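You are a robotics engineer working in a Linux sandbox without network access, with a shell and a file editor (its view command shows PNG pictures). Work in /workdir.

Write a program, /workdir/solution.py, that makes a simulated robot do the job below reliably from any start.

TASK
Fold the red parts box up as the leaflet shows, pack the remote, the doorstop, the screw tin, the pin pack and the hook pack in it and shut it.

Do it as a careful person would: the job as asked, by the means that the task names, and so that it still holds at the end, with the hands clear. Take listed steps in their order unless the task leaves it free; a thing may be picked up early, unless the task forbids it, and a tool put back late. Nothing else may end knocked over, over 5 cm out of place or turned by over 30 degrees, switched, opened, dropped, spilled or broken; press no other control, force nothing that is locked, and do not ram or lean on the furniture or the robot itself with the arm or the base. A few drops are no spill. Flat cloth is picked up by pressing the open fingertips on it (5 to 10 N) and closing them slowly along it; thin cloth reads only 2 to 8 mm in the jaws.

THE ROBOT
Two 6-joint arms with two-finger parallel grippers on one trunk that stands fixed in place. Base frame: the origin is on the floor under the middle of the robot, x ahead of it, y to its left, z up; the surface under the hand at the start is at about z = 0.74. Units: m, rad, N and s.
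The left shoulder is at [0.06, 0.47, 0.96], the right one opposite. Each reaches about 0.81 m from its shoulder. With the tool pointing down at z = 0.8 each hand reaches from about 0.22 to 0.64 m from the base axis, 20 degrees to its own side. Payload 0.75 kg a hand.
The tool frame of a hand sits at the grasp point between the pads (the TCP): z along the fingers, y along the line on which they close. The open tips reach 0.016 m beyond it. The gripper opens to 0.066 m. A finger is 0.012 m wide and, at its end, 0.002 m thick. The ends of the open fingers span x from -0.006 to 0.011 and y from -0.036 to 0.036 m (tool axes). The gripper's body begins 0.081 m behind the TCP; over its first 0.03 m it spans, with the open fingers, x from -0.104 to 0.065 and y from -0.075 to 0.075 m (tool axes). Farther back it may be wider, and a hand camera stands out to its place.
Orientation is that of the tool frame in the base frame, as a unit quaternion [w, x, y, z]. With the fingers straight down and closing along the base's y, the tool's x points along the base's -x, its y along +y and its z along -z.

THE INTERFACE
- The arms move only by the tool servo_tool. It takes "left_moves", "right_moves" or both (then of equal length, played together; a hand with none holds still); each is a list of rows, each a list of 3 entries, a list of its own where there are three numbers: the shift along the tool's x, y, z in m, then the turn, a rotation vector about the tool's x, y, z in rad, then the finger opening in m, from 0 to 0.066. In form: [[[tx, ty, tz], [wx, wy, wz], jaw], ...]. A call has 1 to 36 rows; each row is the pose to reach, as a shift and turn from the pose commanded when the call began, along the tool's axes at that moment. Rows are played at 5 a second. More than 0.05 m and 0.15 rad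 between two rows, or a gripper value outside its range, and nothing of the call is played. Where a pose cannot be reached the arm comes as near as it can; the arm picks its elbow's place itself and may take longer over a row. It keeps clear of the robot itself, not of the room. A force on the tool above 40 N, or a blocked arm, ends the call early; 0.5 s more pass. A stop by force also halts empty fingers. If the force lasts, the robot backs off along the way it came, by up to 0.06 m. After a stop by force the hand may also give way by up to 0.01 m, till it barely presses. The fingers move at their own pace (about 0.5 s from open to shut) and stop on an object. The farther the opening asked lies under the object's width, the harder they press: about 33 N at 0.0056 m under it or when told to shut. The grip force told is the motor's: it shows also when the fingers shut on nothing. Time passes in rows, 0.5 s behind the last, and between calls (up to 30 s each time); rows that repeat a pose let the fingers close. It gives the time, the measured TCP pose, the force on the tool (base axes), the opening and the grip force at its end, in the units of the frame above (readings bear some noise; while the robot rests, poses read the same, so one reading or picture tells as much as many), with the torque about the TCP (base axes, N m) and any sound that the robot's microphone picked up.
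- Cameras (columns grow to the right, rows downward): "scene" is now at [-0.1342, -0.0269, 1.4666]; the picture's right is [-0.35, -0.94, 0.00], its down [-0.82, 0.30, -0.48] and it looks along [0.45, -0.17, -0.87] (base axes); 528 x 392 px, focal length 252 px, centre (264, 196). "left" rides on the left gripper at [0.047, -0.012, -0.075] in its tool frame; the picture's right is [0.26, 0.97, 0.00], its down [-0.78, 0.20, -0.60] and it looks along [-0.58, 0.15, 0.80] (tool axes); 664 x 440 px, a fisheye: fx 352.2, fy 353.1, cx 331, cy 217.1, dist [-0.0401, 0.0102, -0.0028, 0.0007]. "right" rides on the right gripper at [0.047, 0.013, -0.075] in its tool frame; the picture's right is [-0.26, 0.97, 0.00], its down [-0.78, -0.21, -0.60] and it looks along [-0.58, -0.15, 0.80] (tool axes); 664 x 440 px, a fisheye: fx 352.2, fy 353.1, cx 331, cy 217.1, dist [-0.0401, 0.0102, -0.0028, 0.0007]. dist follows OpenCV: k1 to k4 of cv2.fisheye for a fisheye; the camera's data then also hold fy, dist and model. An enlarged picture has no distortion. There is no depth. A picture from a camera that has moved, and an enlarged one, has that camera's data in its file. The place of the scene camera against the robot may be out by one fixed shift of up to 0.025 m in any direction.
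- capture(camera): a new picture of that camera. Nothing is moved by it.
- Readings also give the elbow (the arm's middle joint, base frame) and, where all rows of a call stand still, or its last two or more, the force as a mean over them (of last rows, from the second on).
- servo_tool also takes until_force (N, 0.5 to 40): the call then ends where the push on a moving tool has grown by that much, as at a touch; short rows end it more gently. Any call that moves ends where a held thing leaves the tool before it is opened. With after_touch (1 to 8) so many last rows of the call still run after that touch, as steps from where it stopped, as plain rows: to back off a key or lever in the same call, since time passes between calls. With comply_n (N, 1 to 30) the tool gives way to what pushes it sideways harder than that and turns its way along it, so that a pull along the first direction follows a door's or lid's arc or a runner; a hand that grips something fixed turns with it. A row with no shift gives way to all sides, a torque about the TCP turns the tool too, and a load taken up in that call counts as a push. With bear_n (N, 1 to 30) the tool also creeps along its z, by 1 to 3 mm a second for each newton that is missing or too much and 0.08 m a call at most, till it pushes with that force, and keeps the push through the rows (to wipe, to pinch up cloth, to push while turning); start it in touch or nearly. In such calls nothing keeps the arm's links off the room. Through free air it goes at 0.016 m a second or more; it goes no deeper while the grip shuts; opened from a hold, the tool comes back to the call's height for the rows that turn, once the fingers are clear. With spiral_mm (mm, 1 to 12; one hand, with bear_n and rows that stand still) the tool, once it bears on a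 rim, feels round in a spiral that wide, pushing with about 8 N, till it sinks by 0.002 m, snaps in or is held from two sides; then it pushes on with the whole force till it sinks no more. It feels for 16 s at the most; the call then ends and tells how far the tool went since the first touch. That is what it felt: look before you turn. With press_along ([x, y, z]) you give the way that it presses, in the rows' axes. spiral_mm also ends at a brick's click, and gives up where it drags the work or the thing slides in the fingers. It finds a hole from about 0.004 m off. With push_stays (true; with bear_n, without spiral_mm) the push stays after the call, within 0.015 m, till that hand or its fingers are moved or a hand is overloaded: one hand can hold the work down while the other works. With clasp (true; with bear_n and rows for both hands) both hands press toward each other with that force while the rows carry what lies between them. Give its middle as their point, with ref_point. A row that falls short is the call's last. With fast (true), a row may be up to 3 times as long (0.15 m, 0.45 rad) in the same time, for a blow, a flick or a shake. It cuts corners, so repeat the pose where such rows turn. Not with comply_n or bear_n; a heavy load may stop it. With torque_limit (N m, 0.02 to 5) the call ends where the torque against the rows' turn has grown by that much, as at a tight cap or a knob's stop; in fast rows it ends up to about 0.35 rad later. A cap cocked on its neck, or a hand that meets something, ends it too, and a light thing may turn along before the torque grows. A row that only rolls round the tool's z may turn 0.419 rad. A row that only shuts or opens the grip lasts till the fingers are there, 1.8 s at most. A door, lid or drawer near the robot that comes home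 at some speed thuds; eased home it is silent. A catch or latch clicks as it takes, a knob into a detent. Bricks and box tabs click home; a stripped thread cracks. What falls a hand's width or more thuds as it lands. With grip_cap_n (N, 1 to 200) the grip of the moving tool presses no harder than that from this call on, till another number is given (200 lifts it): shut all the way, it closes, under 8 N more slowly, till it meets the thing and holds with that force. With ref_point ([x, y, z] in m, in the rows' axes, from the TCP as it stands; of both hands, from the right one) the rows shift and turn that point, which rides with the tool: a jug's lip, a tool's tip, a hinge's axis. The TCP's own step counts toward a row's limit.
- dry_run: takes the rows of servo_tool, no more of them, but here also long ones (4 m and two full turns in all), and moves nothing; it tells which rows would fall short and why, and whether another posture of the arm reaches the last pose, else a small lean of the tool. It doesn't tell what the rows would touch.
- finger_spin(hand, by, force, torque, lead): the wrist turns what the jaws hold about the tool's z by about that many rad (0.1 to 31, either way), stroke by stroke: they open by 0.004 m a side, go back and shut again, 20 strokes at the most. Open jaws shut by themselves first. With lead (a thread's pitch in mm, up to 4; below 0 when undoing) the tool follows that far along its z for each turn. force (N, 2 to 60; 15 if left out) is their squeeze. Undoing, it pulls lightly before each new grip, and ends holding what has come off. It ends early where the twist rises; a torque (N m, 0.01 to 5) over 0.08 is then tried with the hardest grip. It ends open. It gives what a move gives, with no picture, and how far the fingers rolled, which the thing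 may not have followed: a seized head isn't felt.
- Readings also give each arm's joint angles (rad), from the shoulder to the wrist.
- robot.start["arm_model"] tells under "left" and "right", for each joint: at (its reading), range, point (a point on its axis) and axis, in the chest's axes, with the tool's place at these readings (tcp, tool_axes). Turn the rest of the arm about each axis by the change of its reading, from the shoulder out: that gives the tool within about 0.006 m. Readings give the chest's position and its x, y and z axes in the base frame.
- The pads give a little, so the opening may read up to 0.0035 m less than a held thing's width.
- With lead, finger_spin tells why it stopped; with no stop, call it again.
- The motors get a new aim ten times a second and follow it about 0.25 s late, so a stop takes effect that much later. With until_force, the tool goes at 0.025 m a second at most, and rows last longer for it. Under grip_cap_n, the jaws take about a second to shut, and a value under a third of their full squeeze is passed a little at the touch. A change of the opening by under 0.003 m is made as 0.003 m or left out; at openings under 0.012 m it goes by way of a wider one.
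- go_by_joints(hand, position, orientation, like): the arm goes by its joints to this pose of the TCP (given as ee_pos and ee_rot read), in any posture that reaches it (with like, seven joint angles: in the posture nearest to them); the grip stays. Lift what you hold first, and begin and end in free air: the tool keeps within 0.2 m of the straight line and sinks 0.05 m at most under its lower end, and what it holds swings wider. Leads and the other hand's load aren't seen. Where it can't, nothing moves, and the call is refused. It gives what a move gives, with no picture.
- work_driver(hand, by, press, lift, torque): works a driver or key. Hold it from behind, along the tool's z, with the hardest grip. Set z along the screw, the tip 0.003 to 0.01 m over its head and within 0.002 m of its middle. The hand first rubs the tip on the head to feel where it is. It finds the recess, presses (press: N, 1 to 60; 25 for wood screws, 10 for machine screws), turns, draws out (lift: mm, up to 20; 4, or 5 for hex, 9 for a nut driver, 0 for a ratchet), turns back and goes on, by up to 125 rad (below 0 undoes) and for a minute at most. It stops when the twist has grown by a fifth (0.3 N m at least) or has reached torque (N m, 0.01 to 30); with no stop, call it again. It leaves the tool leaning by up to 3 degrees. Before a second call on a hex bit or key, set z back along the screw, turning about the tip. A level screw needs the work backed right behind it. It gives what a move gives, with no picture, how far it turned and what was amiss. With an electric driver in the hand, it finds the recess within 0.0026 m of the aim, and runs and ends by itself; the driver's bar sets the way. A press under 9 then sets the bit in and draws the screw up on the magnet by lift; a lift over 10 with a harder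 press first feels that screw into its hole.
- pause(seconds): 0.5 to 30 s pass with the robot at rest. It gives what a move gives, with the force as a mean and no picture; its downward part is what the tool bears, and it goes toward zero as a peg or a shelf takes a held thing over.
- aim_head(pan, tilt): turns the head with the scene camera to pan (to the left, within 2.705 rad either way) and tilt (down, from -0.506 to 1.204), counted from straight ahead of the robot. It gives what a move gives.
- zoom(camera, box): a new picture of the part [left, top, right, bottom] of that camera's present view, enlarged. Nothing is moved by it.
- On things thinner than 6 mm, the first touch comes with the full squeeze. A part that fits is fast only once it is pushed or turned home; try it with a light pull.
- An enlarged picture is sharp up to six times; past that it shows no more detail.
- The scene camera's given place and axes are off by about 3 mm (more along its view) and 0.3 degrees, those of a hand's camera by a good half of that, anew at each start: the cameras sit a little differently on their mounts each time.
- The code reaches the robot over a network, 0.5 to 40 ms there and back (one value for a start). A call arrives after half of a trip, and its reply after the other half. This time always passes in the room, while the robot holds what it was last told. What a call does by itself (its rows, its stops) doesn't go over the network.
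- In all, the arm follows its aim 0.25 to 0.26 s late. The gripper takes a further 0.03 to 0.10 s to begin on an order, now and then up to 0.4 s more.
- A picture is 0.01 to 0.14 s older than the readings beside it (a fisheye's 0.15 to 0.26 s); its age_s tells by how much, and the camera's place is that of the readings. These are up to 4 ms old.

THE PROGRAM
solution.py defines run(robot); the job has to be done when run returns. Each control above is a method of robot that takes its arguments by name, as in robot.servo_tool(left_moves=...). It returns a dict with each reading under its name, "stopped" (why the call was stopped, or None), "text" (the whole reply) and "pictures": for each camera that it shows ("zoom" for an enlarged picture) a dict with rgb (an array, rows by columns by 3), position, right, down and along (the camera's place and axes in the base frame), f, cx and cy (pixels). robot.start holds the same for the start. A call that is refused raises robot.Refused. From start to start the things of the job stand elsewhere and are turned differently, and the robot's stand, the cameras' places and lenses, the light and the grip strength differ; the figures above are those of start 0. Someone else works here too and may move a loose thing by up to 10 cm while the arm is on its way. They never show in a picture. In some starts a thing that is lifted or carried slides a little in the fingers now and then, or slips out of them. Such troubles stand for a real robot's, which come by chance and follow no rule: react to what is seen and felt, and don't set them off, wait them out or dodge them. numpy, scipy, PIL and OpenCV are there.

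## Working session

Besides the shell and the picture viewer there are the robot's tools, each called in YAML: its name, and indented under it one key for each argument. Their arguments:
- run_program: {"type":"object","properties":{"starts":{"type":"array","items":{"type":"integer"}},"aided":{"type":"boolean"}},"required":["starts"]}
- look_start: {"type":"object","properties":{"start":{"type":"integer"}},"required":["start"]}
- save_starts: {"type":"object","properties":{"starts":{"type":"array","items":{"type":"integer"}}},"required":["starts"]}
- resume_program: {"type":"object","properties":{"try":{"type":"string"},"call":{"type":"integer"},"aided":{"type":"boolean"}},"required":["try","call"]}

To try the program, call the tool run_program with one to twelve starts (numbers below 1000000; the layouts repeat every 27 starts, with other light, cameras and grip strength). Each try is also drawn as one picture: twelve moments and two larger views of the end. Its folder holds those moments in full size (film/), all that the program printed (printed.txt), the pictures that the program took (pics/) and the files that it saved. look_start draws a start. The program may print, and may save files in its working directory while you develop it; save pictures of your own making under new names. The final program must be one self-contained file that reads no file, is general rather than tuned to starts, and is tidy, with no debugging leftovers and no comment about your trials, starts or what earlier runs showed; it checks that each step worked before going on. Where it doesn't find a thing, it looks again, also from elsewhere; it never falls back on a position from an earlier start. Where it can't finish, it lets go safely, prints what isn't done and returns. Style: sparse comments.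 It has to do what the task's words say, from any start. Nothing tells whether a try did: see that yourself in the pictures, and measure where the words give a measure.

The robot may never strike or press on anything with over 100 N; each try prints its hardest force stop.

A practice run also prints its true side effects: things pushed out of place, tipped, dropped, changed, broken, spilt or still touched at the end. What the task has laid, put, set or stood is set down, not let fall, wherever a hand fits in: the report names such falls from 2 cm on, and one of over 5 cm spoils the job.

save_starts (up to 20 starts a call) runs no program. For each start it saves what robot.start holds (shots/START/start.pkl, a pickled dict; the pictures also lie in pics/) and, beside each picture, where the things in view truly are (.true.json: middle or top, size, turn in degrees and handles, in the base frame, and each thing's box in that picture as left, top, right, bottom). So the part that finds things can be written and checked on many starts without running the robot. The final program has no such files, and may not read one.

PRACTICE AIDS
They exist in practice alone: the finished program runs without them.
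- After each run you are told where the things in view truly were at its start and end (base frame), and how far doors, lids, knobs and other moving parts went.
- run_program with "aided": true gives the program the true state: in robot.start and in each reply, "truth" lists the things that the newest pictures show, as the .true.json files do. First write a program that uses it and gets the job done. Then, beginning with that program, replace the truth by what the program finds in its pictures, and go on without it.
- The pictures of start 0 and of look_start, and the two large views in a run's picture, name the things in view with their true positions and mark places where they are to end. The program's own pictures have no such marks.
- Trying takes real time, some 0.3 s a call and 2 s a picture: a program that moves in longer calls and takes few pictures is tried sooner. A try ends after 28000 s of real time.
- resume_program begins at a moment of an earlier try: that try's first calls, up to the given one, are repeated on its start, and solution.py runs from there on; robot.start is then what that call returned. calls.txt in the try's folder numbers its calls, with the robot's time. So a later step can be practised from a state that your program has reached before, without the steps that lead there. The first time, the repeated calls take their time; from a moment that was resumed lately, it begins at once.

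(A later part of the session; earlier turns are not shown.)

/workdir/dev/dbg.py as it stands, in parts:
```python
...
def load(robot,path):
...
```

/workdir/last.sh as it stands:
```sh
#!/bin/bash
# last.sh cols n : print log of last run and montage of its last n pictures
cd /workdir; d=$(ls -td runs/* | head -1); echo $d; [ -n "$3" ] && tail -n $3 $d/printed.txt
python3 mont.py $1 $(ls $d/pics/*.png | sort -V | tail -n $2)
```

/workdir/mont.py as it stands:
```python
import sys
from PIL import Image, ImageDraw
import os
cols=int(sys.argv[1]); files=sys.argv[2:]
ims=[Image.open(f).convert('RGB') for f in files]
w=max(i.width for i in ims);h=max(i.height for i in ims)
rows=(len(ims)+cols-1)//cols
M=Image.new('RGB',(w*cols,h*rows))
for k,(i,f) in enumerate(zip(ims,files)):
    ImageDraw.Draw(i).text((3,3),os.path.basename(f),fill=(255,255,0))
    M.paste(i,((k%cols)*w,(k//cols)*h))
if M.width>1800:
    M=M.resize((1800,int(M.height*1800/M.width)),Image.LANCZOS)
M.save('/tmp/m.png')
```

resume_program:
  try: "054_start4"
  call: 556
  aided: true

```text
start 4: the program ran to its end; ended at 1108 s after 60 calls; force stops 0; side effects: none; picture: runs/056_start4/film.png
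truly, at the start (base frame, m): red parts box middle [0.404, -0.175, 0.741], turned 174.0 degrees; remote middle [0.368, 0.081, 0.749], turned 91.0 degrees; red parts box inside top [0.404, -0.177, 0.743], turned 174.0 degrees; doorstop middle [0.33, 0.168, 0.751], turned -145.0 degrees; screw tin middle [0.478, 0.163, 0.75], turned -118.0 degrees; pin pack middle [0.584, 0.048, 0.75], turned 72.0 degrees; hook pack middle [0.697, 0.181, 0.75], turned 92.0 degrees; red parts box right side middle [0.277, -0.162, 0.741], turned to 0.0 degrees (shut 90.0, open 0.0); red parts box right front ear middle [0.289, -0.045, 0.741], turned to -0.0 degrees (shut 90.0, open 0.0); red parts box front wall middle [0.416, -0.057, 0.741], turned to -0.0 degrees (shut 90.0, open 0.0); red parts box right back ear middle [0.265, -0.279, 0.741], turned to 0.0 degrees (shut 90.0, open 0.0); red parts box back wall middle [0.393, -0.293, 0.741], turned to -0.0 degrees (shut 90.0, open 0.0); red parts box wall top middle [0.419, -0.027, 0.741], turned to -0.0 degrees (shut 90.0, open 0.0); red parts box inner wall middle [0.422, 0.002, 0.741], turned to -0.0 degrees (shut 90.0, open 0.0); red parts box left side middle [0.532, -0.188, 0.741], turned to 0.0 degrees (shut 90.0, open 0.0); red parts box left front ear middle [0.544, -0.071, 0.741], turned to -0.0 degrees (shut 90.0, open 0.0)
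truly, at the end (base frame, m): red parts box middle [0.392, -0.163, 0.742], turned -178.0 degrees; remote middle [0.368, 0.081, 0.749], turned 91.0 degrees; red parts box inside top [0.393, -0.164, 0.743], turned -178.0 degrees; doorstop middle [0.33, 0.168, 0.751], turned -145.0 degrees; screw tin middle [0.478, 0.163, 0.75], turned -118.0 degrees; pin pack middle [0.584, 0.048, 0.75], turned 72.0 degrees; hook pack middle [0.697, 0.181, 0.75], turned 92.0 degrees; tension knob middle [0.33, 0.43, 0.752], turned 90.0 degrees; top hub middle [0.33, 0.34, 0.756], turned 90.0 degrees; worn brake middle [0.33, 0.525, 0.756], turned 90.0 degrees; new brake middle [0.44, 0.34, 0.756], turned 90.0 degrees; film dispenser stand middle [0.455, 0.475, 0.817], turned -90.0 degrees; narrow film roll middle [0.54, 0.34, 0.79], turned 90.0 degrees
truly, parts that move: red parts box right side turns from 90 (shut) to 0 (open) degrees: 0 at the start, 0 to 91.5 on the way, 89.6 at the end; red parts box right front ear turns from 90 (shut) to 0 (open) degrees: -0 at the start, -0 to 89.6 on the way, 89.6 at the end; red parts box front wall turns from 90 (shut) to 0 (open) degrees: -0 at the start, -0 to 89.8 on the way, 89.8 at the end; red parts box right back ear turns from 90 (shut) to 0 (open) degrees: 0 at the start, 0 to 90 on the way, 90 at the end; red parts box back wall turns from 90 (shut) to 0 (open) degrees: -0 at the start, -0 to 90.5 on the way, 89.2 at the end; red parts box wall top turns from 90 (shut) to 0 (open) degrees: -0 at the start, -0 to 71.9 on the way, 71.5 at the end; red parts box inner wall turns from 90 (shut) to 0 (open) degrees: -0 at the start, -0 to 107.4 on the way, 107.4 at the end; red parts box left side turns from 90 (shut) to 0 (open) degrees: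 0 at the start, 0 to 89.5 on the way, 89.5 at the end
.393, -0.165, 0.742] 2/0 fw=83 flap=102 lid=30 near=90
(90, np.float64(42.0)) t=1066 r tip [ 410.4 -175.4  893.7] off [ 1.7 -1.3  0.8] rot [-0.  -0.4 -0.1] F [-8.6 -5.7  3.1] w 0.0504 0.1
       [0.393, -0.165, 0.741] 2/0 fw=83 flap=102 lid=40 near=90
(90, np.float64(48.0)) t=1068 r tip [ 410.4 -166.9  882.7] off [ 1.9 -0.9  0.7] rot [ 0.  -0.1 -0. ] F [-9.  -5.   2.7] w 0.0504 0.2
       [0.393, -0.165, 0.741] 2/0 fw=85 flap=102 lid=46 near=90
(90, np.float64(54.0)) t=1068 r tip [ 410.  -159.5  871.6] off [ 1.8 -0.3  1.1] rot [ 0.2  0.1 -0.2] F [-8.4 -4.3  1.9] w 0.0504 0.0
       [0.393, -0.165, 0.741] 2/0 fw=86 flap=102 lid=52 nw=92
(90, np.float64(60.0)) t=1069 r tip [ 409.5 -154.1  859.8] off [ 1.5 -0.2  1.3] rot [-0.1 -0.1  0. ] F [-8.6 -5.9  2.4] w 0.0504 0.1
       [0.393, -0.165, 0.741] 2/0 fw=87 flap=102 lid=58 nw=92
(90, np.float64(66.0)) t=1070 r tip [ 409.4 -147.9  848.4] off [ 1.6 -0.2  1.1] rot [ 0.1  0.1 -0.3] F [-7.3 -5.6  3.8] w 0.0504 0.0
       [0.393, -0.165, 0.741] 2/0 fw=87 flap=102 lid=64 nw=92
(90, np.float64(72.0)) t=1076 r tip [ 409.3 -143.1  836.4] off [ 1.7 -0.5  0.9] rot [0.  0.1 0.2] F [-7.2 -5.4  3.3] w 0.0504 0.1
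       [0.394, -0.164, 0.741] 2/0 far=89 fw=87 flap=102 lid=70 nw=92
(90, np.float64(78.0)) t=1077 r tip [ 409.1 -139.5  825. ] off [ 1.6 -0.7  1.8] rot [ 0.  -0.2 -0.1] F [-7.  -5.3  3.3] w 0.0504 0.2
       [0.394, -0.164, 0.741] 2/0 far=89 fw=87 flap=102 lid=76 nw=92
(90, np.float64(84.0)) t=1078 r tip [ 409.2 -136.8  812.2] off [ 1.8 -0.4  1.7] rot [ 0.4 -0.2 -0. ] F [-6.8 -5.4  4.1] w 0.0504 0.3
       [0.394, -0.163, 0.741] 2/0 far=89 fw=88 flap=102 lid=83 nw=92
(90, np.float64(90.0)) t=1078 r tip [ 409.2 -135.4  799.8] off [ 1.8 -0.1  2.2] rot [ 0.3 -0.1 -0.2] F [-3.  -4.5  5.1] w 0.0504 0.0
       [0.394, -0.162, 0.741] 2/0 back=90 far=89 fw=88 flap=102 lid=88
6        t=1080 r tip [ 407.5 -136.1  793.9] off [ 0.1 -0.9 -3.7] rot [-0.   0.1 -0. ] F [-2.5 -1.1  3.3] w 0.0501 0.0
       [0.393, -0.163, 0.741] 2/0 back=90 far=89 fw=88 flap=102 lid=92
12       t=1081 r tip [ 406.8 -136.9  792.1] off [-0.5 -1.6 -5.5] rot [-0.5  0.2 -0. ] F [-0.3 -0.7  7.9] w 0.0501 0.1
       [0.393, -0.163, 0.741] 2/0 back=90 far=90 fw=88 flap=102 lid=92
       [0.392, -0.163, 0.741] 2/0 back=89 far=90 fw=88 flap=102 lid=89
       [0.392, -0.163, 0.741] 2/0 far=90 fw=88 flap=102 lid=87 nw=91
       [0.392, -0.163, 0.742] 2/0 far=90 fw=88 flap=102 lid=76 nw=91
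       [0.392, -0.163, 0.742] 2/0 
       [0.392, -0.163, 0.742] 2/0
```

```bash
cd /workdir && head -12 runs/056_start4/printed.txt | cut -c1-200; ./last.sh 4 12
```

```text
hold tilt 15 0.06939018182826984
       [0.393, -0.165, 0.742] 2/0 fw=83 flap=103 lid=26 near=90 nw=92
       [0.393, -0.165, 0.742] 2/0 fw=83 flap=103 lid=12 near=90
CHECKPOINT broken call 571
rim D405 [-0.0277  0.7655 -0.6428] (array([0.9122, 0.5262, 1.6244, 0.8084, 0.5122, 1.8817]), np.float64(0.18459671660893262))
rim      t=1059 l tip [-40.2  89.1  58.4] off [-0.2  0.4 -0.2] rot [-0.   0.1 -0.1] F [-0.6  2.6 14.6] w 0.0308 0.1
(80, 22) t=1064 r tip [ 411.8 -242.7  932.1] off [ 0.6 -0.9 -0.7] rot [-0.3  0.   0.1] F [-8.5 -3.   1.1] w 0.0504 0.1
       [0.393, -0.165, 0.742] 2/0 fw=83 flap=102 lid=17 near=90
(88, 34) t=1065 r tip [ 411.3 -194.4  909. ] off [ 1.9 -2.1 -0.5] rot [-0.1  0.   0.1] F [-8.9 -5.   1.8] w 0.0504 0.2
       [0.393, -0.165, 0.742] 2/0 fw=83 flap=102 lid=30 near=90
(90, np.float64(42.0)) t=1066 r tip [ 410.4 -175.4  893.7] off [ 1.7 -1.3  0.8] rot [-0.  -0.4 -0.1] F [-8.6 -5.7  3.1] w 0.0504 0.1
       [0.393, -0.165, 0.741] 2/0 fw=83 flap=102 lid=40 near=90
runs/056_start4
```

View /tmp/m.png

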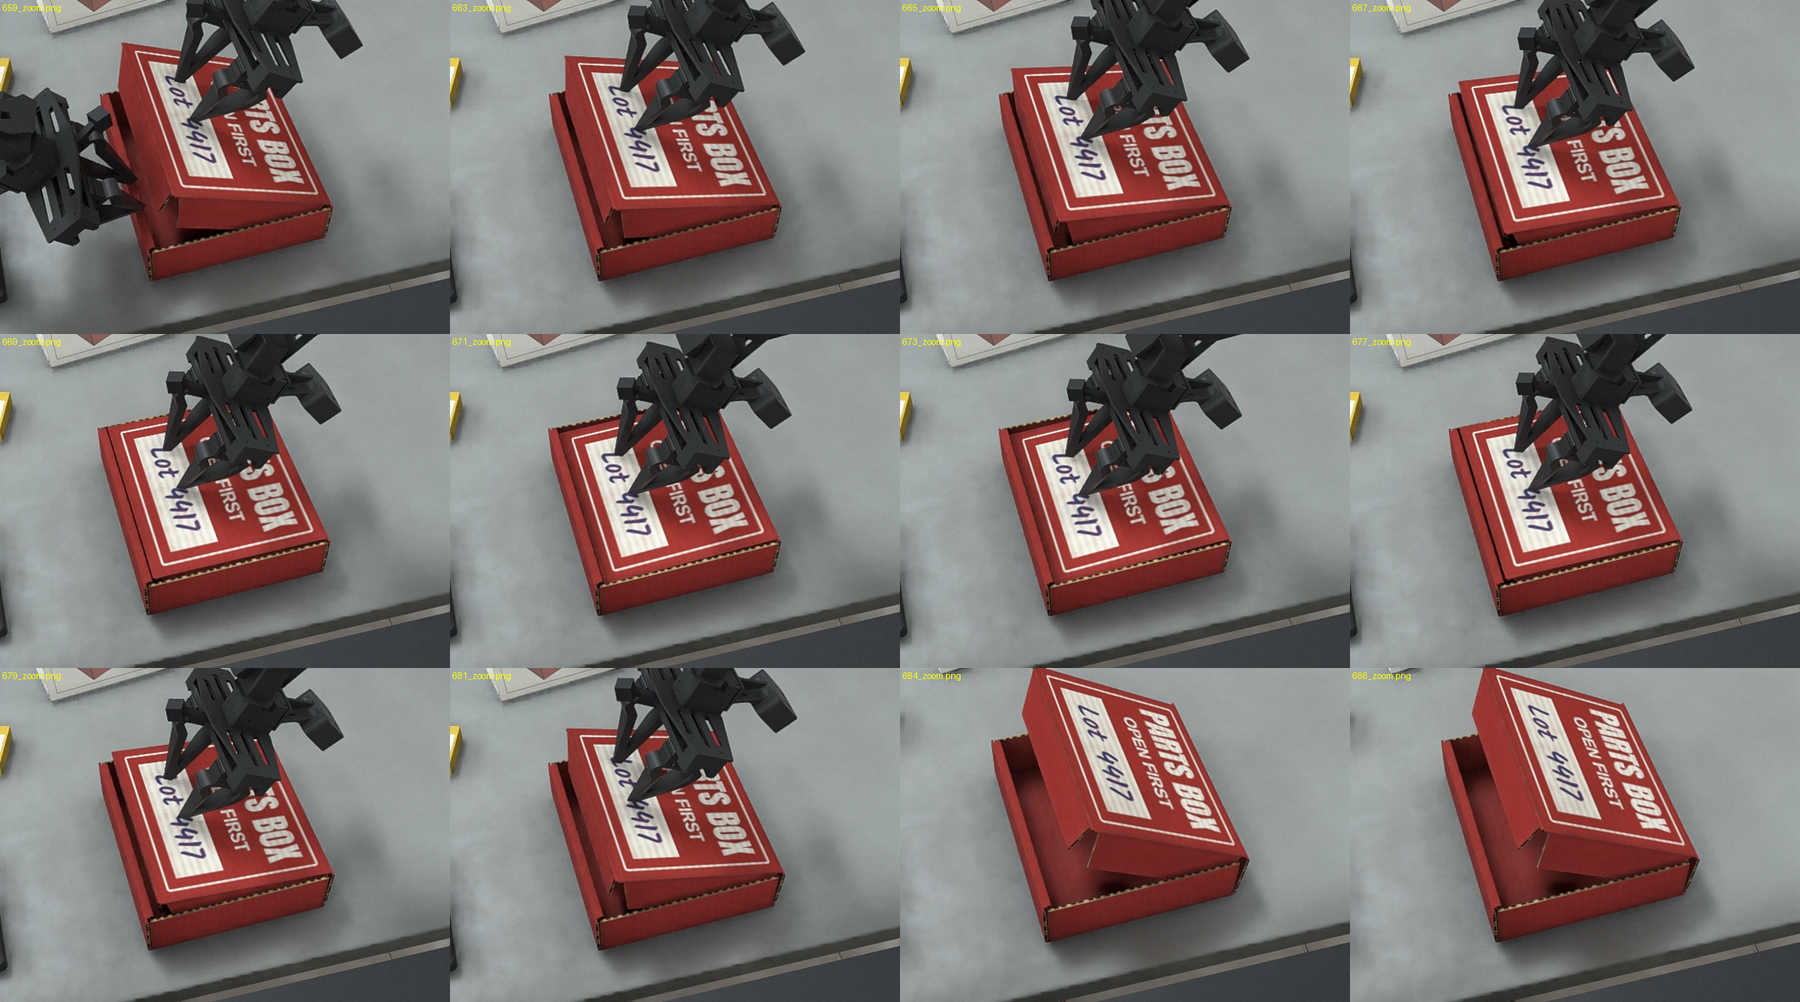

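```bash
cd /workdir && cat > /tmp/lay.py <<'E'
import pickle,numpy as np,cv2
d=pickle.load(open('/workdir/dev/all_truth.pkl','rb'))
names=set()
ims=[]
for s in sorted(d):
    im=np.full((330,330,3),255,np.uint8);sc=440
    P=lambda x,y:(int((0.6-y)*sc),int((0.9-x)*sc))
    for sy in(.47,-.47):
        for r in(.59,.70): cv2.circle(im,P(.06,sy),int(r*sc),(200,200,200))
    for t in (d[s] if isinstance(d[s],list) else d[s].values()):
        if 'size' not in t or 'centre' not in t: continue
        names.add((t['name'],tuple(t['size'])))
        a=np.radians(t['yaw']);R=np.array([[np.cos(a),-np.sin(a)],[np.sin(a),np.cos(a)]])
        c=np.array([[1,1],[1,-1],[-1,-1],[-1,1]])*np.array(t['size'][:2])/2@R.T+t['centre'][:2]
        col={'remote':(0,0,0),'doorstop':(0,128,255),'screw tin':(255,0,255),'pin pack':(0,200,200),'hook pack':(0,160,0),'red parts box':(0,0,255)}.get(t['name'],(255,100,0))
        cv2.polylines(im,[np.array([P(*p) for p in c])],True,col,2 if t['size'][2]>.05 else 1)
    cv2.putText(im,str(s),(5,20),0,.6,(0,0,0));ims.append(im[:, :])
cv2.imwrite('/tmp/m.png',np.vstack([np.hstack(ims[i:i+5]) for i in range(0,20,5)]))
for n in sorted(names): print(n)
E
python3 /tmp/lay.py
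```

```text
('doorstop', (0.09, 0.036, 0.022))
('film dispenser stand', (0.136, 0.136, 0.153))
('hook pack', (0.042, 0.066, 0.021))
('narrow film roll', (0.058, 0.058, 0.1))
('new brake', (0.054, 0.054, 0.032))
('pin pack', (0.04, 0.06, 0.02))
('red parts box', (0.203, 0.183, 0.003))
('remote', (0.04, 0.14, 0.019))
('screw tin', (0.05, 0.05, 0.021))
('tension knob', (0.044, 0.044, 0.024))
('top hub', (0.054, 0.054, 0.032))
```

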